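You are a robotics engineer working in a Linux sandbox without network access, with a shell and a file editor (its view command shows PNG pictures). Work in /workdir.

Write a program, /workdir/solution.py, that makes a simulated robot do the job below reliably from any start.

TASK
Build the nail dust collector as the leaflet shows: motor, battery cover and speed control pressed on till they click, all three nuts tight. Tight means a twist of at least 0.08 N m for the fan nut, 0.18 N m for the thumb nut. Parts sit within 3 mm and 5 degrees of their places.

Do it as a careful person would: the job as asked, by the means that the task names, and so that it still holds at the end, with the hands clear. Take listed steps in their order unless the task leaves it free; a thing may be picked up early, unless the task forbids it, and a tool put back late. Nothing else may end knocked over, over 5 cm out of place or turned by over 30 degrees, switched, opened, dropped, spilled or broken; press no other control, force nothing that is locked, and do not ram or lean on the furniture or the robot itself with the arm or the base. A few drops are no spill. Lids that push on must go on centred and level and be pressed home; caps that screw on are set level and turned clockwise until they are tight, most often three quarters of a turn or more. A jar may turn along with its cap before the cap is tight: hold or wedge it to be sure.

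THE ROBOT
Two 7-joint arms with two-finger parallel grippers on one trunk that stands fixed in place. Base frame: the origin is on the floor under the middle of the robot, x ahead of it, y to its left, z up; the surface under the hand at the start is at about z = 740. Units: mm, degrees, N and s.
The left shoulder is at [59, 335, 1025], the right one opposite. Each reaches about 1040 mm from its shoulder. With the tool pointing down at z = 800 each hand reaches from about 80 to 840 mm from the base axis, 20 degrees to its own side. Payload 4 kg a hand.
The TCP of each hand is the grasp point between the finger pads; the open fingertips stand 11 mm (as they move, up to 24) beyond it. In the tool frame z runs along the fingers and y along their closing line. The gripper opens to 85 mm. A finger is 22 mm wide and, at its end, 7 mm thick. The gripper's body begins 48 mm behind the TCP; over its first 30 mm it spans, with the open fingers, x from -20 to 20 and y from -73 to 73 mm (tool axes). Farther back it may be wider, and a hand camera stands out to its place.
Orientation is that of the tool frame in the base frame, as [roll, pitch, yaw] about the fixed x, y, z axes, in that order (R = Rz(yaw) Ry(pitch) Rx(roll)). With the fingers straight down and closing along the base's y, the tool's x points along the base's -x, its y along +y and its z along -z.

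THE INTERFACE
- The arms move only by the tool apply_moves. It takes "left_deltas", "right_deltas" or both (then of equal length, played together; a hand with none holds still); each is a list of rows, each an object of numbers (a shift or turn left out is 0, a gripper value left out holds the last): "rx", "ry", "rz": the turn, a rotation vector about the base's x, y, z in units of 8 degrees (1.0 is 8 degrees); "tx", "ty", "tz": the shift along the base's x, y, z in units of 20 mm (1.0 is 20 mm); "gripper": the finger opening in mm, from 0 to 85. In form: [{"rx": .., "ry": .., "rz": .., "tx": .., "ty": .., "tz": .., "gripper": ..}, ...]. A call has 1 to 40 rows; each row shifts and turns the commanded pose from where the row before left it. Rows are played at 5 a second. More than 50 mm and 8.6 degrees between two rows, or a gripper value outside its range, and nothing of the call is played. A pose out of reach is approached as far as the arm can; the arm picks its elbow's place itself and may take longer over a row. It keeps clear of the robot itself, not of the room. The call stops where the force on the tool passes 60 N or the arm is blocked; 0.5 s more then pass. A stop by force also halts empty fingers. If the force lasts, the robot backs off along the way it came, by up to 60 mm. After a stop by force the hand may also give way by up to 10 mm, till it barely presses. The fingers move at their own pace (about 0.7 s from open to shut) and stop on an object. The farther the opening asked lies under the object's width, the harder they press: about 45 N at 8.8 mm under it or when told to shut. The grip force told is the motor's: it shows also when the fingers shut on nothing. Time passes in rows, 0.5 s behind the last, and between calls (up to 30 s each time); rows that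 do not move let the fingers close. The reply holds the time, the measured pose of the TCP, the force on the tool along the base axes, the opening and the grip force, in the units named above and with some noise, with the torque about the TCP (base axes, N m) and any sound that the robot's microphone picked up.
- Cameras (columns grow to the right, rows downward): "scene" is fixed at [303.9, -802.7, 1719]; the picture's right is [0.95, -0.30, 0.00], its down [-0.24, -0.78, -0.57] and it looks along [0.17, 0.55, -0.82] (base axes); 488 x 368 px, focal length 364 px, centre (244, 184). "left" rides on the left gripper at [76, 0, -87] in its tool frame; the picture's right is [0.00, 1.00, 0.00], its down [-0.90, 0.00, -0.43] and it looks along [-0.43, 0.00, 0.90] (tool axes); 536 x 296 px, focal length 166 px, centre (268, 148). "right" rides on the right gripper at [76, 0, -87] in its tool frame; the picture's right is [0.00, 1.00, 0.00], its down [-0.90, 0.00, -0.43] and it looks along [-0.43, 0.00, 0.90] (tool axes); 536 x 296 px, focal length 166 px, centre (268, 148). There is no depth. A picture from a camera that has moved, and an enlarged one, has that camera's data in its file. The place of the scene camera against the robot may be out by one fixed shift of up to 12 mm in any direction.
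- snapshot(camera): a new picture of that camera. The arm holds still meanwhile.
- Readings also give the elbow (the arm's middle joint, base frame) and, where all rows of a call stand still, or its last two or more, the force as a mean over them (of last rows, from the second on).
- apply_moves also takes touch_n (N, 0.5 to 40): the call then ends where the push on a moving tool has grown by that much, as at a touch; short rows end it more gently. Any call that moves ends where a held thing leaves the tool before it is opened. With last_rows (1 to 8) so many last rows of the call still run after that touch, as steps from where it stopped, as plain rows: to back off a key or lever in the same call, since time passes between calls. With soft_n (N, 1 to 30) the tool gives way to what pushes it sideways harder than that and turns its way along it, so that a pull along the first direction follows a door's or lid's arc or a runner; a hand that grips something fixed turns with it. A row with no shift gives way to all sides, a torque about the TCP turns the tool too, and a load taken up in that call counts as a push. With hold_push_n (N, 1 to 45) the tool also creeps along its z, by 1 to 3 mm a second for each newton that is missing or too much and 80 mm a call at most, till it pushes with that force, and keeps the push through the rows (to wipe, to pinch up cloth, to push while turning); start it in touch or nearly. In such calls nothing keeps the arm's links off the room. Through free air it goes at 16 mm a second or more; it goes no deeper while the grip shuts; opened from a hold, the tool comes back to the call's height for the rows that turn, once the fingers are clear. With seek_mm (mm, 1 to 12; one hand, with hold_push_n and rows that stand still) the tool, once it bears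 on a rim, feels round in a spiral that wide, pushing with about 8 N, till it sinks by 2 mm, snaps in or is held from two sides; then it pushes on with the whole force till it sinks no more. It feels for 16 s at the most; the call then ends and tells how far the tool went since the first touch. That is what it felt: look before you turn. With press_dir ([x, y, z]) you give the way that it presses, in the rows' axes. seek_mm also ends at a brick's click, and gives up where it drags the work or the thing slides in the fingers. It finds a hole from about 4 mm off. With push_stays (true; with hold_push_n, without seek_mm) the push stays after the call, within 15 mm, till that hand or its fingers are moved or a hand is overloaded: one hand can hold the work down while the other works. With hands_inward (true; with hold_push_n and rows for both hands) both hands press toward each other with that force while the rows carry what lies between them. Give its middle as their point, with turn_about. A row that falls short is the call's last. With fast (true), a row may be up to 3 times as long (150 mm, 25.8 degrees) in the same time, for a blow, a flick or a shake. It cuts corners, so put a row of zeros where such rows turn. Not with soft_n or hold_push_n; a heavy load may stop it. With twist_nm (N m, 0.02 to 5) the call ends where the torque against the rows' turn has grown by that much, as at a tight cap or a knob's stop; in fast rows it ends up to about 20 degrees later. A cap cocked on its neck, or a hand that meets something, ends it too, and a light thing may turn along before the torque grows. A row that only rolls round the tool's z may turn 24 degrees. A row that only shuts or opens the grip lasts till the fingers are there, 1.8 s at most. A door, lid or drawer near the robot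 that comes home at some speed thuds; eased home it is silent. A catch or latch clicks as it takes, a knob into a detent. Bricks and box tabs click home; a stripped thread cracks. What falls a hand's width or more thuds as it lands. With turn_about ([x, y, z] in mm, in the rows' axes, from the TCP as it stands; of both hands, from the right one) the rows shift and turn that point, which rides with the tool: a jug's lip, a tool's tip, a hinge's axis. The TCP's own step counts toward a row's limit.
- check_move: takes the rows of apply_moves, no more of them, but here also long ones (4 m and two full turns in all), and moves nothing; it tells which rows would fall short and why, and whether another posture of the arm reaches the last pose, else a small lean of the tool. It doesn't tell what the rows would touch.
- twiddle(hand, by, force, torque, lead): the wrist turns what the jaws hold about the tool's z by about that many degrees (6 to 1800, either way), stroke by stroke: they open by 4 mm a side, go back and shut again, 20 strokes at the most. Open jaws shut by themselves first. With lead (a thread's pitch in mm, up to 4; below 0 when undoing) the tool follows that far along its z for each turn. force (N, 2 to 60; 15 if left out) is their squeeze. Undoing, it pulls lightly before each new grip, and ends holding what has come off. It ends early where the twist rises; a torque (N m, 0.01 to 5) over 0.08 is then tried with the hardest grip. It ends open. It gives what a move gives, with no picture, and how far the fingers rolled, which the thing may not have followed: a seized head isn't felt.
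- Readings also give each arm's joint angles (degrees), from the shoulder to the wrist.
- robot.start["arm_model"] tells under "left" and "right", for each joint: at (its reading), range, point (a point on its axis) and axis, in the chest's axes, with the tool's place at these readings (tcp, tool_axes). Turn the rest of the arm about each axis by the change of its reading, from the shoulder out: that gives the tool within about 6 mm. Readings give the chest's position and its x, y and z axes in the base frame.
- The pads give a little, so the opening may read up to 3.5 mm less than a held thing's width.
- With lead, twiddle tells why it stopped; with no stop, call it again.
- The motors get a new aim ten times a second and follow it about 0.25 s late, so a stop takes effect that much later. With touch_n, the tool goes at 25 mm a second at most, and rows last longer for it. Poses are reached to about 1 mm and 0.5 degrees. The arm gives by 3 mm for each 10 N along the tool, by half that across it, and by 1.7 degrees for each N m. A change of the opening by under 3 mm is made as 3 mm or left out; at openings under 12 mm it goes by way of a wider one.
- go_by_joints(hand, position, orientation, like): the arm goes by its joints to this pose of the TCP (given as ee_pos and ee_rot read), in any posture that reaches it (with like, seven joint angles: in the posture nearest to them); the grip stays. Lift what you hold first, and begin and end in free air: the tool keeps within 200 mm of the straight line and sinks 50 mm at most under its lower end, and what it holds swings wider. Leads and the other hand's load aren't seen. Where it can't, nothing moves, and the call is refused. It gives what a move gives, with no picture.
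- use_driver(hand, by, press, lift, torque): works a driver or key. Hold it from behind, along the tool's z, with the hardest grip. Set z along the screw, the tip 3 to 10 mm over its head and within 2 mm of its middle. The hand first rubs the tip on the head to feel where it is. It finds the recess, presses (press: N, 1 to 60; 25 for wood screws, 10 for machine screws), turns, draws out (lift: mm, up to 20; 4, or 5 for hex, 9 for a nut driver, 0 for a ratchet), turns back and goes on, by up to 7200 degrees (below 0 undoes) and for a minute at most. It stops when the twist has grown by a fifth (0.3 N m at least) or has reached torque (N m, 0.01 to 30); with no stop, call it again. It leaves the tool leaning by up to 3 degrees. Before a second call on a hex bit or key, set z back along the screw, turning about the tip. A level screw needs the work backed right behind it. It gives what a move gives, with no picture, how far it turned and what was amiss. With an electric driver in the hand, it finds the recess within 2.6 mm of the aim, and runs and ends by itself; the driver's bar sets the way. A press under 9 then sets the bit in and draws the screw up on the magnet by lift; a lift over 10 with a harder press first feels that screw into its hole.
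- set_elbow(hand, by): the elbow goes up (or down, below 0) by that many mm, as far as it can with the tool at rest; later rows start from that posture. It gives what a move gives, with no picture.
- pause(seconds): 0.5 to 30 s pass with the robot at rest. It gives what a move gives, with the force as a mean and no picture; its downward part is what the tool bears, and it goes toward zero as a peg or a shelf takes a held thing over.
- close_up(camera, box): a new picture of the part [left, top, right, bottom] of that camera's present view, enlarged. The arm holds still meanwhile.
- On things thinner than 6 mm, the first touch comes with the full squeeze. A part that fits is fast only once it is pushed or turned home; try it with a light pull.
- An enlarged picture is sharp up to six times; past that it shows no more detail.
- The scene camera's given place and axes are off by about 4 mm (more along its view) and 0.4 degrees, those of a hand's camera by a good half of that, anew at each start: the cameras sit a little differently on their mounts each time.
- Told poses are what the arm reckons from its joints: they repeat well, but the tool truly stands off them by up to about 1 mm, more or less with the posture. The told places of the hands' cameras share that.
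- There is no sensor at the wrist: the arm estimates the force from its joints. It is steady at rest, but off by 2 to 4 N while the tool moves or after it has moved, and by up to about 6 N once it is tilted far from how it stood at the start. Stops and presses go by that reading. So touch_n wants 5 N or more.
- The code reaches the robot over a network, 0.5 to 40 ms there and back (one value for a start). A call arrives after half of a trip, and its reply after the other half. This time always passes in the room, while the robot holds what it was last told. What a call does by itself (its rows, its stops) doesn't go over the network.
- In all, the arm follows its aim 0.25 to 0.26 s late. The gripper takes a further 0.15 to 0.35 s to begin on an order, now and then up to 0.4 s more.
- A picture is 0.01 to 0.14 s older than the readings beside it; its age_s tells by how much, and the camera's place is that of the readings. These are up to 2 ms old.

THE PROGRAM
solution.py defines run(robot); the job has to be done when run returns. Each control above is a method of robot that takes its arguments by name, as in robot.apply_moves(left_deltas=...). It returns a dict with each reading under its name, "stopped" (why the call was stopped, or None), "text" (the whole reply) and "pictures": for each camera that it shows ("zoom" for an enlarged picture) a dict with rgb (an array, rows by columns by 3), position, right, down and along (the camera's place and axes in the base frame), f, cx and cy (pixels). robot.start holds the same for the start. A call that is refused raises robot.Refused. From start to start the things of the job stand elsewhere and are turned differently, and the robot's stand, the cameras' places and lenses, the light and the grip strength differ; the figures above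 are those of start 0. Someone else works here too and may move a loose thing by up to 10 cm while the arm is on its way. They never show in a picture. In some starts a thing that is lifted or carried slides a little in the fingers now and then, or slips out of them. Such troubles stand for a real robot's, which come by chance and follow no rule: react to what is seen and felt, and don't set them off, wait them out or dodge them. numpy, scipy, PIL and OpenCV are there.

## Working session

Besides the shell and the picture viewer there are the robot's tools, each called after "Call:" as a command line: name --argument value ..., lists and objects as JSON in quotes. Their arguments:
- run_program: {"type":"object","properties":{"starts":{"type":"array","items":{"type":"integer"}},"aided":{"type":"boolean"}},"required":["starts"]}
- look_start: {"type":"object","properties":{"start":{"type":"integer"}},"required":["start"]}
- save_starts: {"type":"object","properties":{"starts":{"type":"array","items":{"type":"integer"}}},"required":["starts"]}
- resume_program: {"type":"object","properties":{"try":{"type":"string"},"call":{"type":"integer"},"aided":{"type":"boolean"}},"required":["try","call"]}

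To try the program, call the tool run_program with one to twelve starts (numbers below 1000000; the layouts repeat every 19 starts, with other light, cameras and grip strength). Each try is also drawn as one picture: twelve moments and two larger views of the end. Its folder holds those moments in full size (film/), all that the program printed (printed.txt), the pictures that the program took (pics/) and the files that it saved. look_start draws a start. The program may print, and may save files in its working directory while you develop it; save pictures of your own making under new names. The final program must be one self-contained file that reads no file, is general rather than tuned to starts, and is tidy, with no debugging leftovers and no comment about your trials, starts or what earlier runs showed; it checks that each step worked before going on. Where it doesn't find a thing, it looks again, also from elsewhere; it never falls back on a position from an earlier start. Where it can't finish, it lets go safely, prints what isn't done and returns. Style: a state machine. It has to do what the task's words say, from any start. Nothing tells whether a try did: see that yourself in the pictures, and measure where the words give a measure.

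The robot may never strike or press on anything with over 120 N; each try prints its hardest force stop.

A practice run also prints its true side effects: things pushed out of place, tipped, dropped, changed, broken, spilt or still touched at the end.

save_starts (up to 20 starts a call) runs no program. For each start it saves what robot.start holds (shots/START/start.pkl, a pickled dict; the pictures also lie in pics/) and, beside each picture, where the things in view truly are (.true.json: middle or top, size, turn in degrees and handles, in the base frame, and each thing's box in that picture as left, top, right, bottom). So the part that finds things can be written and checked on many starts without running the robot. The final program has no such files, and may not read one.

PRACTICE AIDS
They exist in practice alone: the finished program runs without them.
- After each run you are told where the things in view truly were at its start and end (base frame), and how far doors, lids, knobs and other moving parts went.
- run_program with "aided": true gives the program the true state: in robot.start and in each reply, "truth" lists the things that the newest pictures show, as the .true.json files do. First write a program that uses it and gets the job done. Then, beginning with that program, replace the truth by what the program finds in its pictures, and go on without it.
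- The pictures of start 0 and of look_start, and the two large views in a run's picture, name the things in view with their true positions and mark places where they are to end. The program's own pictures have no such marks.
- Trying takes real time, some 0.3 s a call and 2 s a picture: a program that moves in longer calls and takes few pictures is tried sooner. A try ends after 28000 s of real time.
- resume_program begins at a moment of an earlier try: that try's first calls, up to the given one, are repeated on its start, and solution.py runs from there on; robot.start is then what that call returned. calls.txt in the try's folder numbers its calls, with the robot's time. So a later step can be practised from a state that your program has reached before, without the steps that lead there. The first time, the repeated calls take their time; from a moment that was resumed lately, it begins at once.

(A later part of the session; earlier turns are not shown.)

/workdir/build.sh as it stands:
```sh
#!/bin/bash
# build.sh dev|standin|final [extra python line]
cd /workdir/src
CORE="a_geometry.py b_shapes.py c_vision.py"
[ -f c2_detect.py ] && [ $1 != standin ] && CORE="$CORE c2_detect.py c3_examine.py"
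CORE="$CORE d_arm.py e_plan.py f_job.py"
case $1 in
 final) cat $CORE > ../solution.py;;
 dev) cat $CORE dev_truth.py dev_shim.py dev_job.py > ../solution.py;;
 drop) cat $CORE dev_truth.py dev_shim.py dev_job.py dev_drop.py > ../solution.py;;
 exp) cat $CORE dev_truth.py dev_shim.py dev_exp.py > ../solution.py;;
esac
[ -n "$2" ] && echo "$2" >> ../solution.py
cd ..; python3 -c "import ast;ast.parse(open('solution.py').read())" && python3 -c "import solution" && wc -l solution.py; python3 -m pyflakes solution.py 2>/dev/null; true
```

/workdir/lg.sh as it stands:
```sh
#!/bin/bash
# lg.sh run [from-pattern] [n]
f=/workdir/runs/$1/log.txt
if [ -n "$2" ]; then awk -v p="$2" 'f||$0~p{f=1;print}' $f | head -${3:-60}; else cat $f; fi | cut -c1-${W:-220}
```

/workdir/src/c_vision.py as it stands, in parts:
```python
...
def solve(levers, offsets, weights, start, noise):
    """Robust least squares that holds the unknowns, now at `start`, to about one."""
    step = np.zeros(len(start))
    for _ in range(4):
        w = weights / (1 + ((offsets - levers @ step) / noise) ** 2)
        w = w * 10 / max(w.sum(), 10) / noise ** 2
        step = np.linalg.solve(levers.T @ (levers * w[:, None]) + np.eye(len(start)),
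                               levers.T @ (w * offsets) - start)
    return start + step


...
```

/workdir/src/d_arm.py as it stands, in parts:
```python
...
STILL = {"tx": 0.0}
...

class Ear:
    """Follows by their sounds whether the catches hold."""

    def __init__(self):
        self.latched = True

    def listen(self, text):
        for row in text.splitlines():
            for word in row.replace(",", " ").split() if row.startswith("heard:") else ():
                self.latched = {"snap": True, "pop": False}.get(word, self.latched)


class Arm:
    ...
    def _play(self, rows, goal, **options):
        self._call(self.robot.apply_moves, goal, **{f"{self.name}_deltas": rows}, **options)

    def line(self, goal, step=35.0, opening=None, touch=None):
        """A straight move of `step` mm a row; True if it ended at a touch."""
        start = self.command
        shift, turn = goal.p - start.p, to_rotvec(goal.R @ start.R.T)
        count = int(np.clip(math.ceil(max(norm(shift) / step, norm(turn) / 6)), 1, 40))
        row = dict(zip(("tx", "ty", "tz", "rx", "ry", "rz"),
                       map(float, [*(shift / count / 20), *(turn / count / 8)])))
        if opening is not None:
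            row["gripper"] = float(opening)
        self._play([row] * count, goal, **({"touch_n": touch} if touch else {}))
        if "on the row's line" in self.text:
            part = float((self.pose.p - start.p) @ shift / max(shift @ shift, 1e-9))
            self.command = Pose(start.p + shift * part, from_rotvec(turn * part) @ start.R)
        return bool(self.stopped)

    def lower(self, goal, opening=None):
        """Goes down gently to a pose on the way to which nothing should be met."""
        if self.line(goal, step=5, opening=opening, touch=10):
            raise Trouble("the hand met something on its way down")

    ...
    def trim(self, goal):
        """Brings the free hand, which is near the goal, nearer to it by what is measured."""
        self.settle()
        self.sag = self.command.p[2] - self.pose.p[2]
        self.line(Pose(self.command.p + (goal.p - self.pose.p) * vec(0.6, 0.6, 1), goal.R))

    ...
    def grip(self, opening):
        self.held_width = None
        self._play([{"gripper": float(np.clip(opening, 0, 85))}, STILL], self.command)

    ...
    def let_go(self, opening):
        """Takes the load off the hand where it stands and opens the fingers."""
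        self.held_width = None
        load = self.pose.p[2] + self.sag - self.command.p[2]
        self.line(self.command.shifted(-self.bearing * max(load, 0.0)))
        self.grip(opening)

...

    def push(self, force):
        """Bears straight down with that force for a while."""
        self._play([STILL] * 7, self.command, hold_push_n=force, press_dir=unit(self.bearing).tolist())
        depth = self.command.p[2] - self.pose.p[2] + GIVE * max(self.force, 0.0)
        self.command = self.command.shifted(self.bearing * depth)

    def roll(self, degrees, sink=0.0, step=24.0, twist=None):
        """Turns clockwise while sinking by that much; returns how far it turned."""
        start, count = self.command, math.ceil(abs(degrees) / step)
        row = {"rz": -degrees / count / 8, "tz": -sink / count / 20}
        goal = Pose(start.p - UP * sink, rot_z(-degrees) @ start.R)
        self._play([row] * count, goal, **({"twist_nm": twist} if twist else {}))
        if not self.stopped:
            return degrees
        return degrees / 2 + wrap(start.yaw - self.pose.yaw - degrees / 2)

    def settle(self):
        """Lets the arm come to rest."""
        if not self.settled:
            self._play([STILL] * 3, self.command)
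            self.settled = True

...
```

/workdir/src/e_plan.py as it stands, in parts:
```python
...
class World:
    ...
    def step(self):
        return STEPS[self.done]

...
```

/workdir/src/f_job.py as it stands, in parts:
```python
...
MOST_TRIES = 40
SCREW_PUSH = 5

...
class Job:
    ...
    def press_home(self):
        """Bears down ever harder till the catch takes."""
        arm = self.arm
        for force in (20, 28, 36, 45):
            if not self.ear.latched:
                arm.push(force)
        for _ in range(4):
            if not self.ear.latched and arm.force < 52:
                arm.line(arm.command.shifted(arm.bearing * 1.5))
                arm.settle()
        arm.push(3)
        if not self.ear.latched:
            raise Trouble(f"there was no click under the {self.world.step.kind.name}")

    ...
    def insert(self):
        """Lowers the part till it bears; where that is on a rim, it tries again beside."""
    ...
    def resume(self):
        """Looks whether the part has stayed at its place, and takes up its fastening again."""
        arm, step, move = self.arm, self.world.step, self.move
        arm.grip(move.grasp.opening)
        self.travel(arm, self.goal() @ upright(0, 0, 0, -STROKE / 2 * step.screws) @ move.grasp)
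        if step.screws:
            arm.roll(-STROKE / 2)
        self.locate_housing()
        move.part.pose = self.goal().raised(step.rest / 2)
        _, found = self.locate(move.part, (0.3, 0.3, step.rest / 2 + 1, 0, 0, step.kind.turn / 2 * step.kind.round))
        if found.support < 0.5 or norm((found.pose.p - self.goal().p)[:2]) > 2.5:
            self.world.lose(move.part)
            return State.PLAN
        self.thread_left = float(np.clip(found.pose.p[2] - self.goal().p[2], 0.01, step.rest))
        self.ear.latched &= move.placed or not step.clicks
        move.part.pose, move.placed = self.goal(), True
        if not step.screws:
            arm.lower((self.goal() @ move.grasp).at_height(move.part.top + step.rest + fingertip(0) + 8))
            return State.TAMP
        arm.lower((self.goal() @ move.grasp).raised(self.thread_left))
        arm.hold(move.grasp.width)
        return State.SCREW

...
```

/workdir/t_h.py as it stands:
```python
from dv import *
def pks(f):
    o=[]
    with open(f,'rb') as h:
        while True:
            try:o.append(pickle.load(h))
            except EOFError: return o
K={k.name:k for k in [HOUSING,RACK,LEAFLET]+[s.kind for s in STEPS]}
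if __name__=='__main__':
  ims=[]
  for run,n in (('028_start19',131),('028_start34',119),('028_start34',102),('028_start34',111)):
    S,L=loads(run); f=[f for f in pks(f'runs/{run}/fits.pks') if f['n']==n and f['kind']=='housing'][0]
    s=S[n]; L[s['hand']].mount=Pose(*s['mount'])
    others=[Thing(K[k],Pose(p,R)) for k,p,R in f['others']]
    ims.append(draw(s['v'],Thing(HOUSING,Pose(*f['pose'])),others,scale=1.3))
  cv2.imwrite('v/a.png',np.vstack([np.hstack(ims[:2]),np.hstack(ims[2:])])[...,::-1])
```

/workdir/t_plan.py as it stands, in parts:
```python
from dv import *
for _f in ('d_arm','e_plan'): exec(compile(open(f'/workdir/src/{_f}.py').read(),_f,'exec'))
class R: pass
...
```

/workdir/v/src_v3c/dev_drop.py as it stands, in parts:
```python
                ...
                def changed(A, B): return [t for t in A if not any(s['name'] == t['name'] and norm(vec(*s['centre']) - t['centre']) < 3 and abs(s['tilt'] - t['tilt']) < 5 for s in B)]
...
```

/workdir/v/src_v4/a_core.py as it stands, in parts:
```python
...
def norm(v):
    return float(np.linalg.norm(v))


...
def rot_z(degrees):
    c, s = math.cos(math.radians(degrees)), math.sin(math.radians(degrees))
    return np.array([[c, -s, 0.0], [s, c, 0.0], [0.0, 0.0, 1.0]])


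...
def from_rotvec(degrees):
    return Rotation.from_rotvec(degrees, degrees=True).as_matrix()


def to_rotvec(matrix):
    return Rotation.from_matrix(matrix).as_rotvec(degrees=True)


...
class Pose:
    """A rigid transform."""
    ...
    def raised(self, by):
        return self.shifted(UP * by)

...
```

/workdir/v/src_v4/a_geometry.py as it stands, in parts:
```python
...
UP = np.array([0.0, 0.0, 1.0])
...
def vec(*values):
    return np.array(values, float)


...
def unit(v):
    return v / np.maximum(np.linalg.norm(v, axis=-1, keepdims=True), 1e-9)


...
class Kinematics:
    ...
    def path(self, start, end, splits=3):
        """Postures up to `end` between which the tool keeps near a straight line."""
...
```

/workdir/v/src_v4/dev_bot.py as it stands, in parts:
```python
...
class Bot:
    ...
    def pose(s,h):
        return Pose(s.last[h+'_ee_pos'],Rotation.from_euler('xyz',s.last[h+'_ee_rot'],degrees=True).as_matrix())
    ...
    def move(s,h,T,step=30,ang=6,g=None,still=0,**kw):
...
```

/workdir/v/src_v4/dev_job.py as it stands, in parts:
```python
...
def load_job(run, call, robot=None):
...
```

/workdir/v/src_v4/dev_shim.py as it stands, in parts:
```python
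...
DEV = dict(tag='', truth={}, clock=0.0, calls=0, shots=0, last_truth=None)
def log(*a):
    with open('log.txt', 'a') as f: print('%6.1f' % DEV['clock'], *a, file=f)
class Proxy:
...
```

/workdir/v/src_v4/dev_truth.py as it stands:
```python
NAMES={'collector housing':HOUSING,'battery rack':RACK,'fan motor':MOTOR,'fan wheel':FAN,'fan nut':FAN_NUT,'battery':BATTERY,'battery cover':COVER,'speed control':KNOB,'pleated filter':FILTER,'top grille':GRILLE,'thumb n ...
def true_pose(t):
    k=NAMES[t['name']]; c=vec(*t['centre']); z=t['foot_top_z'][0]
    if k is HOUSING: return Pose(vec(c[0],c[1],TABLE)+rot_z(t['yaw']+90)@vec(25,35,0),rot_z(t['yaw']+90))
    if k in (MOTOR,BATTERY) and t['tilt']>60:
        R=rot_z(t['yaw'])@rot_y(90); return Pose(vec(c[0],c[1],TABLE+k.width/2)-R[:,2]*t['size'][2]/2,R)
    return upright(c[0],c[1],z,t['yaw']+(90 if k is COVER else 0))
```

```bash
cd /workdir && awk '/== SCREW @[0-9]+ 2 /{f=1} /== CHECK @[0-9]+ 2 /{f=0} f' runs/030_start40/log.txt | grep -E "FIT  fan nut|heard|hold_push_n.: 45|touch_n.: 6" | sed -E "s/apply//; s/, 'press_dir.*\]\}//; s/q\[[^]]*\]//; s/STOP:stopped in row//" | cut -c1-170 | tail -36; python3 - <<'E'
import sys; sys.path.insert(0,'/workdir')
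from t_h import *
for run in ('030_start40','030_start44','030_start41'):
    print(run,[(s['n'],[(t['name'][4:7],t['centre'][2],t['foot_top_z'][0],t['tilt']) for t in s['truth'] if t['name'] in('fan motor',)]) for s in pks(f'runs/{run}/shots.pks') if s['tag'] in('resume 2','screw 2','check 2','check 1')][:24:2])
E
```

```text
 386.9    #217 l  8r d(0.0 0.0 -18.6 rz0) {'touch_n': 6} -> [490.7  83.5 819.1] yaw 114.3 ln 0.1 F [-0.2  0.1  2. ] Mz 0.04 w 8.4/0   6 (left hand): the force on the tool
 394.6    #221 l  7r d(0.0 0.0 0.0 rz0) {'hold_push_n': 45 -> [489.8  83.8 819.1] yaw 114.2 ln 1.3 F [ 2.  -2.3 45.8] Mz 0.02 w 8.8/1   
 415.5   FIT  fan nut v37 sup 0.92 seen 0.74 d [0.18, 0.16, -1.03] [0.0, 0.0, -0.0] at [491.1  83.  783.2] yaw -155.9 | truth-fit [-0.1, 1.0, -0.7] tilt 0 yaw -153.0 z [7
 433.9   FIT  fan nut v38 sup 0.97 seen 0.74 d [0.14, 0.83, 0.0] [0.0, 0.0, -0.0] at [491.1  83.7 782.4] yaw -155.9 | truth-fit [-1.1, 0.3, 1.1] tilt 0 yaw -81.0 z [783.0
 438.1   FIT  fan nut v39 sup 0.96 seen 0.73 d [-0.62, 0.41, 0.0] [0.0, 0.0, -0.0] at [490.3  83.2 782.4] yaw -155.9 | truth-fit [-0.3, 0.8, 1.1] tilt 0 yaw -81.0 z [783.
 444.9    #251 l  8r d(0.0 0.0 -18.9 rz0) {'touch_n': 6} -> [491.2  82.6 819.8] yaw 114.0 ln 0.1 F [-0.5  0.4  2. ] Mz -0.05 w 7.7/0   7 (left hand): the force on the too
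 452.6    #255 l  7r d(0.0 0.0 0.0 rz0) {'hold_push_n': 45 -> [489.6  83.7 818.2] yaw 114.0 ln 1.3 F [ 2.5 -3.2 45.6] Mz -0.02 w 7.7/0   
 473.4   FIT  fan nut v41 sup 0.92 seen 0.54 d [0.14, 0.23, -2.68] [0.0, 0.0, -0.0] at [491.   83.1 781.6] yaw -155.9 | truth-fit [-1.0, 0.9, 0.9] tilt 0 yaw -81.0 z [782
 493.5   FIT  fan nut v42 sup 0.97 seen 0.54 d [1.04, 0.59, 0.0] [0.0, 0.0, -0.0] at [491.9  83.4 781. ] yaw -155.9 | truth-fit [-1.9, 0.6, 1.5] tilt 0 yaw -9.0 z [783.0,
 497.8   FIT  fan nut v43 sup 0.96 seen 0.54 d [-1.28, -0.06, 0.0] [0.0, 0.0, -0.0] at [489.6  82.8 781. ] yaw -155.9 | truth-fit [0.4, 1.2, 1.5] tilt 0 yaw -9.0 z [783.0
 504.8    #286 l  9r d(0.0 0.0 -20.3 rz0) {'touch_n': 6} -> [490.8  82.8 819. ] yaw 113.9 ln 0.1 F [-0.5  1.3  2.2] Mz 0.04 w 7.7/0   8 (left hand): the force on the tool
 512.5    #290 l  7r d(0.0 0.0 0.0 rz0) {'hold_push_n': 45 -> [489.8  84.  817.6] yaw 113.9 ln 1.4 F [ 1.8 -2.7 46.5] Mz 0.05 w 8.0/2   
 531.5   FIT  fan nut v45 sup 0.92 seen 0.74 d [0.24, 0.23, -2.35] [0.0, 0.0, -0.0] at [491.1  83.  781.9] yaw -155.9 | truth-fit [-1.1, 1.0, -0.4] tilt 0 yaw -9.0 z [781
 552.7   FIT  fan nut v46 sup 0.98 seen 0.54 d [0.73, 0.9, 0.0] [0.0, 0.0, -0.0] at [491.6  83.7 781.1] yaw -155.9 | truth-fit [-1.6, 0.3, 1.4] tilt 0 yaw 73.0 z [783.0, 
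 556.9   FIT  fan nut v47 sup 0.97 seen 0.54 d [-1.55, -0.19, 0.0] [0.0, 0.0, -0.0] at [489.4  82.6 781.1] yaw -155.9 | truth-fit [0.6, 1.4, 1.4] tilt 0 yaw 73.0 z [783.0
 563.7    #319 l  9r d(0.0 0.0 -20.2 rz0) {'touch_n': 6} -> [490.6  82.6 819.2] yaw 114.0 ln 0.1 F [-0.3  0.7  1.7] Mz 0.04 w 8.4/0   7 (left hand): the force on the tool
 571.3    #323 l  7r d(0.0 0.0 0.0 rz0) {'hold_push_n': 45 -> [489.5  84.  818. ] yaw 114.0 ln 1.0 F [-0.1 -1.7 46.5] Mz 0.03 w 8.8/1   
 592.9   FIT  fan nut v49 sup 0.95 seen 0.54 d [0.15, 0.22, -2.82] [0.0, 0.0, -0.0] at [490.9  83.1 781.4] yaw -155.9 | truth-fit [-0.9, 0.9, 0.1] tilt 0 yaw 73.0 z [781.
 612.5    #349 l  9r d(0.0 0.0 -20.1 rz0) {'touch_n': 6} -> [490.8  82.5 819. ] yaw 114.1 ln 0.1 F [ 0.  -0.5  2.9] Mz 0.07 w 7.7/0   7 (left hand): the force on the tool
 620.2    #353 l  7r d(0.0 0.0 0.0 rz0) {'hold_push_n': 45 -> [490.   83.8 817.7] yaw 114.0 ln 0.9 F [ 0.3 -2.1 47.1] Mz 0.06 w 7.7/0   
 638.9   FIT  fan nut v51 sup 0.91 seen 0.74 d [0.18, 0.2, -2.52] [0.0, 0.0, -0.0] at [490.9  83.2 781.7] yaw -155.9 | truth-fit [-0.9, 0.8, -0.2] tilt 0 yaw -4.0 z [781.
 657.9   FIT  fan nut v52 sup 0.97 seen 0.54 d [1.23, 0.75, 0.0] [0.0, 0.0, -0.0] at [492.   83.7 781. ] yaw -155.9 | truth-fit [-2.0, 0.3, 1.5] tilt 0 yaw 73.0 z [783.0,
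 662.3   FIT  fan nut v53 sup 0.96 seen 0.54 d [-1.36, 0.02, 0.0] [0.0, 0.0, -0.0] at [489.4  83.  781. ] yaw -155.9 | truth-fit [0.6, 1.0, 1.5] tilt 0 yaw 73.0 z [783.0,
 669.4    #381 l  9r d(0.0 0.0 -20.3 rz0) {'touch_n': 6} -> [491.1  82.8 819.2] yaw 114.1 ln 0.1 F [-0.5  2.   1.4] Mz -0.13 w 8.4/0   8 (left hand): the force on the too
 677.0    #385 l  7r d(0.0 0.0 0.0 rz0) {'hold_push_n': 45 -> [489.4  84.1 817.7] yaw 114.0 ln 1.1 F [ 1.9 -2.  46.6] Mz -0.03 w 8.8/1   
 696.2   FIT  fan nut v55 sup 0.96 seen 0.54 d [0.11, 0.2, -2.71] [0.0, 0.0, 0.0] at [491.   83.1 781.5] yaw -155.9 | truth-fit [-1.0, 0.9, -0.0] tilt 0 yaw 73.0 z [781.0
 713.8   FIT  fan nut v56 sup 0.96 seen 0.54 d [-0.83, 0.59, 0.0] [0.0, 0.0, 0.0] at [490.1  83.5 781. ] yaw -155.9 | truth-fit [-0.1, 0.5, 0.5] tilt 0 yaw 147.0 z [781.0
 718.0   FIT  fan nut v57 sup 0.98 seen 0.54 d [-1.38, 0.15, 0.0] [0.0, 0.0, 0.0] at [489.5  83.1 781. ] yaw -155.9 | truth-fit [0.5, 0.9, 0.5] tilt 0 yaw 147.0 z [781.0,
 725.4    #414 l  9r d(0.0 0.0 -20.3 rz0) {'touch_n': 6} -> [490.6  82.7 817.7] yaw 114.0 ln 0.3 F [-0.2  1.3  1.7] Mz 0.00 w 7.3/0   9 (left hand): the force on the tool
 733.0    #418 l  7r d(0.0 0.0 0.0 rz0) {'hold_push_n': 45 -> [490.2  83.1 817.6] yaw 114.0 ln 1.3 F [ 2.2 -1.7 46.5] Mz 0.03 w 7.7/2   
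 754.0   FIT  fan nut v59 sup 0.94 seen 0.54 d [-0.31, 0.03, -3.27] [0.0, 0.0, -0.0] at [490.3  83.1 781. ] yaw -155.9 | truth-fit [-0.3, 0.9, 0.5] tilt 0 yaw 147.0 z [78
 773.8   FIT  fan nut v60 sup 0.97 seen 0.54 d [1.15, 0.18, 0.0] [0.0, 0.0, -0.0] at [491.8  83.2 781. ] yaw -155.9 | truth-fit [-1.8, 0.8, 1.5] tilt 0 yaw -141.0 z [783.
 778.0   FIT  fan nut v61 sup 0.97 seen 0.54 d [-1.63, -0.38, 0.0] [0.0, 0.0, -0.0] at [489.   82.7 781. ] yaw -155.9 | truth-fit [1.0, 1.3, 1.5] tilt 0 yaw -141.0 z [783
 784.7    #449 l  9r d(0.0 0.0 -20.3 rz0) {'touch_n': 6} -> [491.4  83.1 819.1] yaw 114.0 ln 0.2 F [-0.8  0.5  2.9] Mz 0.06 w 8.4/0   7 (left hand): the force on the tool
 786.6    #450 l  7r d(0.0 0.0 0.0 rz0) {'hold_push_n': 20 -> [490.4  83.8 817.9] yaw 114.0 ln 0.5 F [ 1.8  1.  21.5] Mz -0.08 w 8.4/0   heard: snap 
 804.7   FIT  fan nut v63 sup 0.94 seen 0.74 d [-0.11, 0.06, -2.42] [0.0, 0.0, -0.0] at [490.6  83.  781.8] yaw -155.9 | truth-fit [-0.6, 1.0, -0.3] tilt 0 yaw -141.0 z [
030_start40 [(27, [('mot', 768.0, 746.0, 0)]), (34, [('mot', 768.0, 746.0, 0)]), (36, [('mot', 768.0, 746.0, 0)]), (38, [('mot', 769.0, 747.0, 0)]), (40, [('mot', 768.0, 746.0, 0)]), (42, [('mot', 769.0, 747.0, 0)]), (44, [('mot', 768.0, 746.0, 0)]), (46, [('mot', 769.0, 747.0, 0)]), (48, [('mot', 768.0, 746.0, 0)]), (50, [('mot', 768.0, 746.0, 0)]), (52, [('mot', 769.0, 747.0, 0)]), (54, [('mot', 768.0, 746.0, 0)])]
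030_start44 [(27, [('mot', 768.0, 746.0, 0)]), (34, [('mot', 768.0, 746.0, 0)]), (36, [('mot', 768.0, 746.0, 0)]), (38, [('mot', 769.0, 747.0, 0)]), (40, [('mot', 768.0, 746.0, 0)]), (42, [('mot', 769.0, 747.0, 0)]), (44, [('mot', 768.0, 746.0, 0)]), (46, [('mot', 768.0, 746.0, 0)]), (48, [('mot', 769.0, 747.0, 0)]), (50, [('mot', 768.0, 746.0, 0)]), (52, [('mot', 769.0, 747.0, 0)]), (54, [('mot', 768.0, 746.0, 0)])]
030_start41 [(39, [('mot', 768.0, 746.0, 0)]), (46, [('mot', 768.0, 746.0, 0)]), (48, [('mot', 768.0, 746.0, 0)])]
```

```bash
cd /workdir && cat > ed.py <<'E'
def sub(f,a,b):
    f='/workdir/src/'+f+'.py'; s=open(f).read(); assert s.count(a)==1,(f,a,s.count(a)); open(f,'w').write(s.replace(a,b))
E
python3 - <<'E'
from ed import sub
sub('d_arm','''    def line(self, goal, step=35.0, opening=None, touch=None):
        """A straight move of `step` mm a row; True if it ended at a touch."""
        start = self.command
        shift, turn = goal.p - start.p, to_rotvec(goal.R @ start.R.T)
        count = int(np.clip(math.ceil(max(norm(shift) / step, norm(turn) / 6)), 1, 40))
        row = dict(zip(("tx", "ty", "tz", "rx", "ry", "rz"),
                       map(float, [*(shift / count / 20), *(turn / count / 8)])))
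''','''    def line(self, goal, step=35.0, opening=None, touch=None):
        """A straight move of `step` mm a row; True if it ended at a touch."""
        start = self.command
        shift, turn = goal.p - start.p, to_rotvec(goal.R @ start.R.T)
        count = int(np.clip(math.ceil(max(norm(shift) / step, norm(turn) / 6)), 1, 40))
        row = as_row(shift / count, turn / count)
''')
sub('d_arm','''class Ear:''','''def as_row(shift, turn):
    return dict(zip(("tx", "ty", "tz", "rx", "ry", "rz"), map(float, [*(shift / 20), *(turn / 8)])))


class Ear:''')
sub('d_arm','''    def push(self, force):
        """Bears straight down with that force for a while."""
        self._play([STILL] * 7, self.command, hold_push_n=force, press_dir=unit(self.bearing).tolist())
''','''    def push(self, force, shift=np.zeros(3), turn=np.zeros(3)):
        """Bears straight down with that force for a while, and meanwhile makes a small shift and turn."""
        goal = Pose(self.command.p + shift, from_rotvec(turn) @ self.command.R)
        self._play([as_row(shift / 4, turn / 4)] * 4 + [STILL] * 3, goal,
                   hold_push_n=force, press_dir=unit(self.bearing).tolist())
''')
sub('d_arm','''        row = {"rz": -degrees / count / 8, "tz": -sink / count / 20}
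        goal = Pose(start.p - UP * sink, rot_z(-degrees) @ start.R)
        self._play([row] * count, goal, **({"twist_nm": twist} if twist else {}))
''','''        row = as_row(-UP * sink / count, -UP * degrees / count)
        goal = Pose(start.p - UP * sink, rot_z(-degrees) @ start.R)
        self._play([row] * count, goal, **({"twist_nm": twist} if twist else {}))
''')
sub('f_job','''        """Bears down ever harder till the catch takes."""
        arm = self.arm
        for force in (20, 28, 36, 45):
            if not self.ear.latched:
                arm.push(force)
''','''        """Bears down ever harder till the catch takes, and works against the arm's giving way sideways."""
        arm, shifted = self.arm, np.zeros(3)
        touch = Pose(arm.pose.p, arm.command.R)
        for force in (20, 28, 36, 45, 45, 45):
            if not self.ear.latched:
                shift = (touch.p - arm.pose.p) * vec(1, 1, 0)
                arm.push(force, shift, to_rotvec(touch.R @ arm.pose.R.T))
                shifted += shift
''')
sub('f_job','''        for _ in range(4):
            if not self.ear.latched and arm.force < 52:
                arm.line(arm.command.shifted(arm.bearing * 1.5))
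                arm.settle()
        arm.push(3)
''','''        for _ in range(4):
            if not self.ear.latched and arm.force < 52:
                arm.line(arm.command.shifted(arm.bearing * 1.5))
                arm.settle()
        arm.push(3, -shifted, to_rotvec(touch.R @ arm.command.R.T))
''')
sub('f_job','''        if not step.screws:
            arm.lower((self.goal()''','''        if not (step.screws and self.ear.latched):
            arm.lower((self.goal()''')
sub('f_job',"SCREW_PUSH = 5","SCREW_PUSH = 14")
E
grep -n "" runs/030_start44/calls.txt | sed -n '215,220p' | cut -c1-120; ./build.sh dev "DEV.update(joints=True, stop_after=3, limit=620, resume=('030_start44', 217))"
```

```text
215:215 402.2 s apply_moves
216:216 407.3 s apply_moves
217:217 408.5 s apply_moves
218:218 410.0 s apply_moves
219:219 412.1 s apply_moves
220:220 414.1 s apply_moves
2367 solution.py
```

Call:
resume_program --try "030_start44" --call 217 --aided true

```text
start 44: the program ran to its end; ended at 649 s after 122 calls; force stops 0; side effects: none; picture: runs/031_start44/film.png
truly, at the start (base frame, mm): fan wheel middle [386.0, 280.0, 748.0], turned -136.0 degrees; battery middle [615.0, -491.0, 772.0], turned 0.0 degrees; battery middle [433.0, -164.0, 772.0], turned 102.0 degrees; battery middle [694.0, -124.0, 772.0], turned -7.0 degrees; pleated filter middle [538.0, -293.0, 752.0], turned -86.0 degrees; pleated filter middle [360.0, -333.0, 752.0], turned 176.0 degrees; top grille middle [604.0, 158.0, 748.0], turned -163.0 degrees; wrist pad middle [428.0, -498.0, 755.0], turned 38.0 degrees; fan motor middle [435.0, 108.0, 758.0], turned -139.0 degrees; fan nut middle [360.0, 27.0, 746.0], turned -4.0 degrees; battery cover middle [739.0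, -561.0, 756.0], turned -136.0 degrees; speed control middle [367.0, 149.0, 748.0], turned 50.0 degrees; thumb nut middle [391.0, -102.0, 746.0], turned -158.0 degrees; thumb nut middle [433.0, -352.0, 746.0], turned -40.0 degrees; collector housing middle [565.0, -101.0, 788.0], turned -90.0 degrees; battery rack middle [655.0, -310.0, 751.0], turned -90.0 degrees
truly, at the end (base frame, mm): fan wheel middle [591.0, -66.0, 772.0], turned -163.0 degrees; battery middle [615.0, -491.0, 772.0], turned 0.0 degrees; battery middle [433.0, -164.0, 772.0], turned 102.0 degrees; battery middle [694.0, -124.0, 772.0], turned -7.0 degrees; pleated filter middle [538.0, -293.0, 752.0], turned -86.0 degrees; pleated filter middle [360.0, -333.0, 752.0], turned 176.0 degrees; top grille middle [604.0, 158.0, 748.0], turned -163.0 degrees; wrist pad middle [428.0, -498.0, 755.0], turned 38.0 degrees; fan motor middle [590.0, -65.0, 768.0], turned 5.0 degrees; fan nut middle [590.0, -65.0, 788.0], turned -138.0 degrees; battery cover middle [739.0, -561.0, 756.0], turned -136.0 degrees; speed control middle [367.0, 149.0, 748.0], turned 50.0 degrees; thumb nut middle [391.0, -102.0, 746.0], turned -158.0 degrees; thumb nut middle [433.0, -352.0, 746.0], turned -40.0 degrees
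tamp: the hand ran into something
tamp: the hand ran into something
tamp: the hand ran into something
tamp: the hand ran into something
tamp: the hand ran into something
tamp: the hand ran into something
tamp: the hand ran into something
Not done: fan nut, battery, battery, battery, battery cover, speed control, filter, filter, grille, thumb nut, thumb nut, wrist pad (dev time limit).
```

```bash
cd /workdir && cat > cl.sh <<'E'
#!/bin/bash
# compact log: cl.sh run pattern n
W=400 ./lg.sh "$@" | sed -E "s/apply//; s/, 'press_dir.*\]\}/}/; s/q\[[^]]*\]//; s/STOP:stopped in row/STOP/; s/\{'(hold_push|touch|twist)_(n|nm)': /\{\1 /; s/ +/ /g; s/\(left hand\)|\(right hand\)//; s/the force on the tool changed.*/touch/" | cut -c1-${C:-170}
E
chmod +x cl.sh; ./cl.sh 031_start44 "== TAMP" 32
```

```text
 0.0 == TAMP @217 2 fan nut
 410.0 #218 l 2r d(0.0 0.0 0.0 rz0) g8 -> [589.5 -65.5 828.1] yaw 107.2 ln 0.0 F [ 1.7 0. -1.5] Mz -0.15 w 7.7/0 
 412.1 #219 l 8r d(0.0 0.0 -18.6 rz0) {touch 6} -> [589.7 -65.7 818.6] yaw 107.2 ln 0.1 F [ 1.2 -0.5 -0.1] Mz -0.09 w 7.7/0 STOP 8 : touch
 414.1 #220 l 7r d(0.0 0.0 0.0 rz0) {hold_push 20} -> [589. -65.6 818.5] yaw 107.1 ln 0.9 F [ 4.1 -2.3 18.6] Mz -0.10 w 7.7/1 
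 416.0 #221 l 7r d(0.7 -0.1 0.0 rz0) {hold_push 28} -> [589.2 -65.7 818.4] yaw 107.3 ln 0.8 F [ 3.5 -2.4 27.9] Mz -0.08 w 7.7/1 
 418.0 #222 l 7r d(0.5 0.0 0.0 rz-0) {hold_push 36} -> [589.5 -65.6 818.4] yaw 107.4 ln 0.4 F [ 2.7 -2.1 36.8] Mz -0.10 w 7.7/0 
 419.9 #223 l 7r d(0.2 -0.1 0.0 rz-0) {hold_push 45} -> [589.4 -65.5 818.3] yaw 107.2 ln 0.6 F [ 3.4 -3. 45.7] Mz -0.06 w 7.7/1 
 421.9 #224 l 7r d(0.3 -0.2 0.0 rz0) {hold_push 45} -> [589.5 -65.9 818.3] yaw 107.2 ln 0.2 F [ 1.6 -1.9 45.7] Mz -0.03 w 7.0/0 
 423.8 #225 l 7r d(0.2 0.2 0.0 rz0) {hold_push 45} -> [589.7 -66. 818.3] yaw 107.4 ln 0.2 F [ 1. -1.9 46.2] Mz 0.03 w 7.7/0 
 425.1 #226 l 1r d(-0.4 0.3 -1.5 rz0) -> [590.2 -65.6 818.5] yaw 107.4 ln 0.1 F [-0.7 0.2 1.9] Mz -0.11 w 7.7/0 STOP 1 : the arm was blocked (hand on something o 
 425.1 !! TROUBLE Trouble the hand ran into something
 425.1 == RECOVER @226 2 fan nut
 426.4 #227 l 4r d(0.0 0.0 78.5 rz0) -> [590.7 -65.7 896. ] yaw 107.4 ln 0.1 F [ 0.7 -1.2 -1.1] Mz 0.00 w 7.7/0 
 426.4 == RESUME @227 2 fan nut
 428.0 #228 l 2r d(0.0 0.0 0.0 rz0) g37 -> [590.7 -65.5 895.5] yaw 107.4 ln 0.1 F [ 0.6 -1. -1. ] Mz -0.03 w 37.8/0 
 432.0 #229 l go_by -> [588.2 -64.6 900.9] yaw 36.4 ln 3.0 F [ 0.1 -1.3 -0.8] Mz -0.05 w 37.8/0 
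 436.0 #230 l go_by -> [590.6 -65.2 897.4] yaw -36.5 ln 0.1 F [ 2.1 -1.3 0.1] Mz -0.15 w 37.8/0 
 438.9 #231 l 6r d(0.0 0.0 0.0 rz144) -> [590.6 -65.6 896.1] yaw 107.4 ln 0.0 F [ 0.1 -0.8 -1.5] Mz 0.08 w 37.8/0 
 440.0 #232 l 3r d(0.0 0.0 0.0 rz0) -> [590.4 -65.6 896.9] yaw 107.1 ln 0.1 F [ 0.1 -0.9 -1.2] Mz 0.05 w 37.8/0 
 440.0 FIT housing v0 sup 0.81 seen 0.75 d [0.17, 0.21, 0.0] [0.0, 0.0, 0.1] at [590.4 -65.2 740. ] yaw 0.1 | truth-fit [-0.5, -0.8, -0.2] tilt 0 yaw -90.0 z [740.0, 837.
 440.0 FIT fan nut v1 sup 0.85 seen 0.74 d [-0.38, 0.03, -1.54] [0.0, 0.0, 0.0] at [590. -65.2 782.7] yaw 152.4 | truth-fit [-0.0, -0.8, -0.2] tilt 0 yaw -138.0 z [783.0,
 443.8 #235 l 14r d(-0.3 0.8 -66.7 rz0) {touch 10} -> [590.1 -64.6 829.8] yaw 107.1 ln 0.1 F [ 0.1 -0.2 -0.5] Mz -0.03 w 37.1/0 
 443.8 == TAMP @235 2 fan nut
 445.3 #236 l 2r d(0.0 0.0 0.0 rz0) g8 -> [590.2 -64.6 829.9] yaw 107.5 ln 0.1 F [-0.2 0.6 -0.9] Mz -0.06 w 9.0/0 
 447.4 #237 l 8r d(0.0 0.0 -18.6 rz0) {touch 6} -> [590.3 -64.5 818.6] yaw 107.5 ln 0.0 F [-0.1 -1.2 0.3] Mz -0.05 w 9.0/0 STOP 8 : touch
 449.8 #238 l 7r d(0.0 0.0 0.0 rz-0) {hold_push 20} -> [590. -64.2 818.5] yaw 107.2 ln 0.9 F [ 1.9 -2. 21.3] Mz -0.03 w 8.0/1 
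 451.8 #239 l 7r d(0.3 -0.3 0.0 rz0) {hold_push 28} -> [590.3 -64.2 818.5] yaw 107.3 ln 0.4 F [ 3.1 -2. 29.1] Mz 0.05 w 8.0/0 
 453.7 #240 l 7r d(0.0 -0.3 0.0 rz0) {hold_push 36} -> [590.1 -64.4 818.4] yaw 107.6 ln 0.5 F [ 2.6 -1.5 36.9] Mz 0.06 w 8.0/1 
 455.7 #241 l 7r d(0.2 -0.1 0.0 rz-0) {hold_push 45} -> [589.9 -64.3 818.4] yaw 107.3 ln 0.6 F [ 2.9 -2. 46.2] Mz 0.03 w 8.3/2 
 457.6 #242 l 7r d(0.4 -0.2 0.0 rz0) {hold_push 45} -> [590.3 -64.4 818.4] yaw 107.0 ln 0.1 F [ 1.9 -1.5 46. ] Mz -0.01 w 8.0/0 
 459.6 #243 l 7r d(0.0 -0.1 0.0 rz0) {hold_push 45} -> [590.2 -64.4 818.4] yaw 107.2 ln 0.3 F [ 2.3 -1.1 46.9] Mz -0.07 w 8.0/1 
 460.9 #244 l 1r d(-0.4 0.3 -1.5 rz0) -> [590.8 -64. 818.6] yaw 107.2 ln 0.3 F [-0.4 -0.9 1.3] Mz -0.05 w 8.0/0 STOP 1 : the arm was blocked (hand on something o 
```

```bash
cd /workdir && python3 - <<'E'
import re,glob,collections
d=collections.defaultdict(list)
for f in glob.glob('runs/0[23]*/log.txt'):
    if f<'runs/026' or f>'runs/031': continue
    tag=None
    for l in open(f):
        m=re.search(r'== (\w+) (?:@\d+ )?(\d+)',l)
        if m: tag=m.group(1),int(m.group(2))
        m=re.search(r"hold_push_n': (\d+).*heard: snap",l)
        if m: d[tag[1]].append(int(m.group(1)))
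for k in d: print(k,collections.Counter(d[k]))
E
cat > src/dev_exp.py <<'E'


def run(robot):
    r = Proxy(robot); job, name = load_job(*DEV['resume'], r); DEV['calls'] = DEV['resume'][1]
    arm = job.arm
    def truth(tag):
        o = r.snapshot(camera=arm.name)
        log('TRUTH', tag, job.ear.latched, [(t['name'], t['centre'], t['foot_top_z'], t['tilt']) for t in o['truth'] if t['name'] in DEV.get('names', ('fan motor', 'fan nut'))], [l for l in o['text'].splitlines() if 'heard' in l])
    try: exec(open('/workdir/exp.py').read(), dict(globals(), **locals()))
    except Exception: log(traceback.format_exc())
E
cat > exp.py <<'E'
truth('start')
down = job.goal() @ job.move.grasp
hold = Pose((589.8, -65.4, 807.3), arm.command.R)
arm.lower(hold); arm.trim(hold); arm.hold(25); truth('held')
base = arm.command
for dx, dy in ((1,0),(0,1),(-1,0),(0,-1),(2,0),(0,2),(-2,0),(0,-2)):
    arm.line(base.shifted(vec(dx,dy,0) + arm.bearing*5)); arm.settle()
    if job.ear.latched: break
arm.line(base); truth('wiggled')
if not job.ear.latched:
    for up in (2, 4, 7):
        arm.line(base.raised(up)); arm.settle(); truth('lifted %d' % up)
        arm.line(base.raised(1)); arm.push(20); arm.push(30); arm.push(3); truth('pushed')
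        if job.ear.latched: break
arm.let_go(33); truth('end')
E
sed -i 's/ exp) cat $CORE dev_truth.py dev_shim.py dev_exp.py/ exp) cat $CORE dev_truth.py dev_shim.py dev_job.py dev_exp.py/' build.sh; ./build.sh exp "DEV.update(resume=('030_start44', 217))"
```

```text
0 Counter({28: 20, 20: 9, 36: 6})
2 Counter({45: 4, 28: 3, 20: 2, 36: 2})
6 Counter({20: 19, 28: 6})
7 Counter({20: 17, 28: 8})
2377 solution.py
```

Call:
resume_program --try "030_start44" --call 217 --aided true

```text
start 44: the program ran to its end; ended at 458 s after 51 calls; force stops 0; side effects: none; picture: runs/032_start44/film.png
truly, at the start (base frame, mm): fan wheel middle [386.0, 280.0, 748.0], turned -136.0 degrees; battery middle [615.0, -491.0, 772.0], turned 0.0 degrees; battery middle [433.0, -164.0, 772.0], turned 102.0 degrees; battery middle [694.0, -124.0, 772.0], turned -7.0 degrees; pleated filter middle [538.0, -293.0, 752.0], turned -86.0 degrees; pleated filter middle [360.0, -333.0, 752.0], turned 176.0 degrees; top grille middle [604.0, 158.0, 748.0], turned -163.0 degrees; wrist pad middle [428.0, -498.0, 755.0], turned 38.0 degrees; fan motor middle [435.0, 108.0, 758.0], turned -139.0 degrees; fan nut middle [360.0, 27.0, 746.0], turned -4.0 degrees; battery cover middle [739.0, -561.0, 756.0], turned -136.0 degrees; speed control middle [367.0, 149.0, 748.0], turned 50.0 degrees; thumb nut middle [391.0, -102.0, 746.0], turned -158.0 degrees; thumb nut middle [433.0, -352.0, 746.0], turned -40.0 degrees; collector housing middle [565.0, -101.0, 788.0], turned -90.0 degrees; battery rack middle [655.0, -310.0, 751.0], turned -90.0 degrees
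truly, at the end (base frame, mm): fan wheel middle [591.0, -66.0, 774.0], turned -165.0 degrees; battery middle [615.0, -491.0, 772.0], turned 0.0 degrees; battery middle [433.0, -164.0, 772.0], turned 102.0 degrees; battery middle [694.0, -124.0, 772.0], turned -7.0 degrees; pleated filter middle [538.0, -293.0, 752.0], turned -86.0 degrees; pleated filter middle [360.0, -333.0, 752.0], turned 176.0 degrees; top grille middle [604.0, 158.0, 748.0], turned -163.0 degrees; wrist pad middle [428.0, -498.0, 755.0], turned 38.0 degrees; fan motor middle [590.0, -66.0, 769.0], turned 2.0 degrees; fan nut middle [590.0, -66.0, 790.0], turned -140.0 degrees; speed control middle [367.0, 149.0, 748.0], turned 50.0 degrees; thumb nut middle [391.0, -102.0, 746.0], turned -158.0 degrees; thumb nut middle [433.0, -352.0, 746.0], turned -40.0 degrees; collector housing middle [565.0, -101.0, 788.0], turned -90.0 degrees; dust collector leaflet middle [861.0, -114.0, 873.0], turned -96.0 degrees
```

```bash
cd /workdir && ./cl.sh 032_start44
```

```text
 0.0 TRUTH start False [('fan motor', [590.0, -66.0, 768.0], [746.0, 790.0], 0), ('fan nut', [590.0, -66.0, 788.0], [783.0, 794.0], 0)] []
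 410.1 #219 l 5r d(0.2 -0.1 -23.0 rz0) {touch 10} -> [589.5 -65.5 804. ] yaw 107.2 ln 0.1 F [ 2.2 -1.1 -0.4] Mz 0.10 w 32.6/0 
 411.2 #220 l 3r d(0.0 0.0 0.0 rz0) -> [589.6 -65.6 804.5] yaw 107.2 ln 0.1 F [ 2. -1.1 -0.7] Mz 0.10 w 32.6/0 
 412.0 #221 l 1r d(0.1 0.1 2.8 rz0) -> [589.6 -65.6 807.7] yaw 107.2 ln 0.1 F [ 0.2 -0.9 -1.6] Mz 0.00 w 32.6/0 
 413.5 #222 l 2r d(0.0 0.0 0.0 rz0) g15 -> [589.7 -65.5 807.5] yaw 107.2 ln 0.1 F [ 0.7 -0.8 -1.6] Mz 0.01 w 24.3/44 
 413.5 TRUTH held False [('fan motor', [590.0, -66.0, 768.0], [746.0, 790.0], 0), ('fan nut', [590.0, -66.0, 789.0], [783.0, 794.0], 0)] []
 414.3 #224 l 1r d(-0.3 1.0 -5.0 rz0) -> [589.8 -65.4 807.4] yaw 107.1 ln 0.1 F [-0.4 -0.6 5. ] Mz 0.00 w 24.3/44 
 415.5 #225 l 3r d(0.0 0.0 0.0 rz0) -> [589.9 -65.4 807.4] yaw 107.1 ln 0.1 F [-0.1 -0.5 5.2] Mz -0.01 w 24.3/44 
 416.2 #226 l 1r d(-1.0 1.0 0.0 rz0) -> [589.6 -65.2 807.5] yaw 107.1 ln 0.3 F [ 1.4 -1.8 4.4] Mz 0.03 w 24.3/44 
 417.4 #227 l 3r d(0.0 0.0 0.0 rz0) -> [589.6 -65.2 807.5] yaw 107.1 ln 0.3 F [ 1.2 -2. 4.3] Mz 0.03 w 24.3/44 
 418.1 #228 l 1r d(-1.0 -1.0 0.0 rz0) -> [589.4 -65.3 807.5] yaw 107.2 ln 0.4 F [ 2.6 -0.8 4.2] Mz 0.02 w 24.3/44 
 419.3 #229 l 3r d(0.0 0.0 0.0 rz0) -> [589.3 -65.3 807.5] yaw 107.2 ln 0.4 F [ 2.7 -1. 4.1] Mz 0.03 w 24.3/44 
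 420.1 #230 l 1r d(1.0 -1.0 0.0 rz0) -> [589.6 -65.4 807.5] yaw 107.2 ln 0.1 F [1.3 0.7 5.7] Mz 0.02 w 24.3/44 
 421.2 #231 l 3r d(0.0 0.0 0.0 rz0) -> [589.6 -65.4 807.5] yaw 107.2 ln 0.1 F [1.2 0.7 5.1] Mz 0.01 w 24.3/44 
 421.9 #232 l 1r d(2.0 1.0 0.0 rz0) -> [589.8 -65.4 807.4] yaw 107.1 ln 0.1 F [ 0.4 -0.4 5. ] Mz 0.02 w 24.3/44 
 423.1 #233 l 3r d(0.0 0.0 0.0 rz0) -> [589.8 -65.4 807.4] yaw 107.1 ln 0.1 F [0.3 0.1 5.3] Mz 0.02 w 24.3/44 
 423.9 #234 l 1r d(-2.0 2.0 0.0 rz0) -> [589.4 -65.1 807.5] yaw 107.1 ln 0.5 F [ 2.2 -2.5 3.9] Mz 0.01 w 24.3/44 
 425.0 #235 l 3r d(0.0 0.0 0.0 rz0) -> [589.5 -65.2 807.6] yaw 107.1 ln 0.4 F [ 1.9 -2.6 3.9] Mz 0.01 w 24.3/44 
 425.8 #236 l 1r d(-2.0 -2.0 0.0 rz0) -> [589.1 -65.4 807.7] yaw 107.2 ln 0.6 F [ 4.7 -0.5 3.6] Mz 0.00 w 24.3/44 
 426.9 #237 l 3r d(0.0 0.0 0.0 rz0) -> [589.2 -65.4 807.7] yaw 107.2 ln 0.6 F [ 4.3 -0.8 3.5] Mz 0.00 w 24.3/44 
 427.6 #238 l 1r d(2.0 -2.0 0.0 rz0) -> [589.7 -65.7 807.6] yaw 107.2 ln 0.1 F [0.9 1.6 5.5] Mz -0.02 w 24.3/44 
 428.8 #239 l 3r d(0.0 0.0 0.0 rz0) -> [589.7 -65.7 807.6] yaw 107.2 ln 0.1 F [1. 1.8 5.1] Mz -0.02 w 24.3/44 
 429.5 #240 l 1r d(1.3 1.0 5.0 rz0) -> [589.8 -65.7 807.6] yaw 107.2 ln 0.1 F [ 1.1 0. -1. ] Mz 0.00 w 24.3/44 
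 429.5 TRUTH wiggled False [('fan motor', [590.0, -66.0, 768.0], [746.0, 790.0], 0), ('fan nut', [590.0, -66.0, 788.0], [783.0, 794.0], 0)] []
 430.4 #242 l 1r d(0.0 0.0 2.0 rz0) -> [589.9 -65.1 808.8] yaw 107.2 ln 0.1 F [ 2.1 -1.2 3.8] Mz 0.08 w 24.3/44 
 431.5 #243 l 3r d(0.0 0.0 0.0 rz0) -> [589.9 -65.4 809.3] yaw 107.2 ln 0.1 F [ 1.8 -1.1 -2.7] Mz -0.06 w 24.3/44 
 431.5 TRUTH lifted 2 False [('fan motor', [590.0, -66.0, 770.0], [748.0, 792.0], 0), ('fan nut', [590.0, -66.0, 790.0], [784.0, 796.0], 0)] []
 432.3 #245 l 1r d(0.0 0.0 -1.0 rz0) -> [590.1 -65.5 809. ] yaw 107.2 ln 0.1 F [ 1.7 -1. -0.7] Mz -0.02 w 24.3/44 
 434.2 #246 l 7r d(0.0 0.0 0.0 rz0) {hold_push 20} -> [589. -65.1 808.6] yaw 107.1 ln 1.0 F [ 2.3 -1.3 20. ] Mz -0.02 w 24.0/43 
 436.2 #247 l 7r d(0.0 0.0 0.0 rz0) {hold_push 30} -> [588.4 -64.3 807.1] yaw 107.0 ln 1.8 F [ 2.5 -1.4 30.3] Mz -0.05 w 24.0/44 
 438.1 #248 l 7r d(0.0 0.0 0.0 rz0) {hold_push 3} -> [589.7 -65.1 808. ] yaw 107.2 ln 0.2 F [ 1.1 -0.5 3. ] Mz 0.07 w 24.0/43 
 438.1 TRUTH pushed False [('fan motor', [590.0, -65.0, 769.0], [747.0, 792.0], 1), ('fan nut', [590.0, -65.0, 790.0], [784.0, 796.0], 1)] []
 438.9 #250 l 1r d(1.2 -0.9 7.6 rz0) -> [589.4 -66.1 812.5] yaw 107.1 ln 0.1 F [ 0. -0.6 -2.3] Mz 0.11 w 24.0/44 
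 440.1 #251 l 3r d(0.0 0.0 0.0 rz0) -> [589.7 -65.9 812.5] yaw 107.2 ln 0.1 F [ 0.1 -0.4 -2.1] Mz 0.12 w 24.0/44 
 440.1 TRUTH lifted 4 False [('fan motor', [590.0, -66.0, 774.0], [751.0, 796.0], 1), ('fan nut', [590.0, -66.0, 794.0], [788.0, 800.0], 1)] []
 440.9 #253 l 1r d(0.0 0.0 -3.0 rz0) -> [590.4 -65.5 811. ] yaw 107.2 ln 0.1 F [0.2 1.1 1.6] Mz 0.12 w 24.0/43 
 442.8 #254 l 7r d(0.0 0.0 0.0 rz0) {hold_push 20} -> [588.8 -64.6 807.4] yaw 107.1 ln 1.1 F [ 1.5 -0.7 20.5] Mz 0.11 w 24.0/44 
 444.8 #255 l 7r d(0.0 0.0 0.0 rz0) {hold_push 30} -> [588.3 -64.4 806.6] yaw 107.0 ln 1.8 F [ 1.4 -0.3 31.1] Mz 0.12 w 24.0/44 
 446.7 #256 l 7r d(0.0 0.0 0.0 rz0) {hold_push 3} -> [589.8 -65.1 807.5] yaw 107.2 ln 0.3 F [0.8 0. 2.9] Mz 0.03 w 24.0/44 
 446.7 TRUTH pushed False [('fan motor', [590.0, -65.0, 769.0], [747.0, 792.0], 1), ('fan nut', [590.0, -65.0, 790.0], [784.0, 796.0], 1)] []
 447.5 #258 l 1r d(1.3 -1.0 11.0 rz0) -> [589.6 -66.2 814.4] yaw 107.1 ln 0.1 F [-0.5 0.6 -3.8] Mz -0.10 w 24.0/44 
 448.7 #259 l 3r d(0.0 0.0 0.0 rz0) -> [589.7 -66. 815.2] yaw 107.2 ln 0.1 F [ 0. 0. -3.7] Mz -0.08 w 24.0/43 
 448.7 TRUTH lifted 7 False [('fan motor', [590.0, -66.0, 777.0], [755.0, 799.0], 0), ('fan nut', [590.0, -66.0, 797.0], [791.0, 803.0], 0)] []
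 449.5 #261 l 1r d(0.0 0.0 -6.0 rz0) -> [589.8 -65.1 808.6] yaw 107.2 ln 0.1 F [ 0. -0.1 -2.6] Mz -0.08 w 24.0/43 
 451.4 #262 l 7r d(0.0 0.0 0.0 rz0) {hold_push 20} -> [589.1 -64.6 807.2] yaw 107.2 ln 1.0 F [ 2. -0.1 20.8] Mz -0.03 w 24.0/43 
 453.4 #263 l 7r d(0.0 0.0 0.0 rz0) {hold_push 30} -> [588.6 -64.2 806.8] yaw 107.0 ln 1.7 F [ 1.5 0.3 31.4] Mz 0.03 w 24.0/43 
 455.4 #264 l 7r d(0.0 0.0 0.0 rz0) {hold_push 3} -> [589.4 -65.1 807.6] yaw 107.2 ln 0.2 F [ 2.2 -0.5 3.3] Mz 0.04 w 24.0/44 
 455.4 TRUTH pushed False [('fan motor', [590.0, -65.0, 769.0], [747.0, 792.0], 1), ('fan nut', [590.0, -65.0, 790.0], [784.0, 796.0], 1)] []
 456.1 #266 l 1r d(1.1 -0.8 4.0 rz0) -> [589.5 -65.1 807.8] yaw 107.2 ln 0.1 F [ 1.7 -1. -1.3] Mz 0.02 w 24.0/43 
 457.5 #267 l 2r d(0.0 0.0 0.0 rz0) g33 -> [589.7 -65.3 808.7] yaw 107.2 ln 0.1 F [ 1.3 -0.3 -1.1] Mz -0.03 w 33.3/0 
 457.5 TRUTH end False [('fan motor', [590.0, -66.0, 769.0], [747.0, 791.0], 0), ('fan nut', [590.0, -66.0, 790.0], [784.0, 795.0], 0)] []
```

```bash
cd /workdir && grep -m1 -E "hold_push.*snap" runs/030_start44/log.txt | cut -c1-90; python3 - <<'E'
from ed import sub
sub('f_job','''        for force in (20, 28, 36, 45, 45, 45):''','''        for force in (12, 19, 26, 33, 39, 45, 45):''')
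sub('f_job','''        for _ in range(4):
            if not self.ear.latched and arm.force < 52:
                arm.line(arm.command.shifted(arm.bearing * 1.5))
                arm.settle()
''','')
E
cat > exp.py <<'E'
hold = Pose((589.8, -65.4, 807.3), arm.command.R)
arm.lower(hold.raised(2))
for mode in ('grip', 'tamp', 'grip', 'tamp'):
    arm.trim(hold); arm.trim(hold); arm.hold(25)
    base = arm.command
    for k in range(12):
        arm.line(arm.command.raised(2)); arm.settle()
        if arm.pose.p[2] > hold.p[2] + 3: break
    truth('lifted')
    arm.line(base.raised(-6), step=2, touch=6)
    if mode == 'tamp':
        arm.let_go(33); arm.line(arm.command.raised(20)); arm.grip(8); arm.line(arm.command.raised(-19), step=2.5, touch=6)
    try: job.press_home()
    except Trouble as e: log('NO', mode)
    truth('pressed ' + mode)
    if mode == 'tamp':
        arm.line(arm.command.raised(6)); arm.grip(33); arm.lower(hold.raised(2))
    else: arm.let_go(33)
    truth('open')
E
./build.sh exp "DEV.update(resume=('030_start44', 217))"
```

```text
 217.7    #105 l apply 7r d(0.0 0.0 0.0 rz0) {'hold_push_n': 36, 'press_dir': [-0.25113986
2373 solution.py
```

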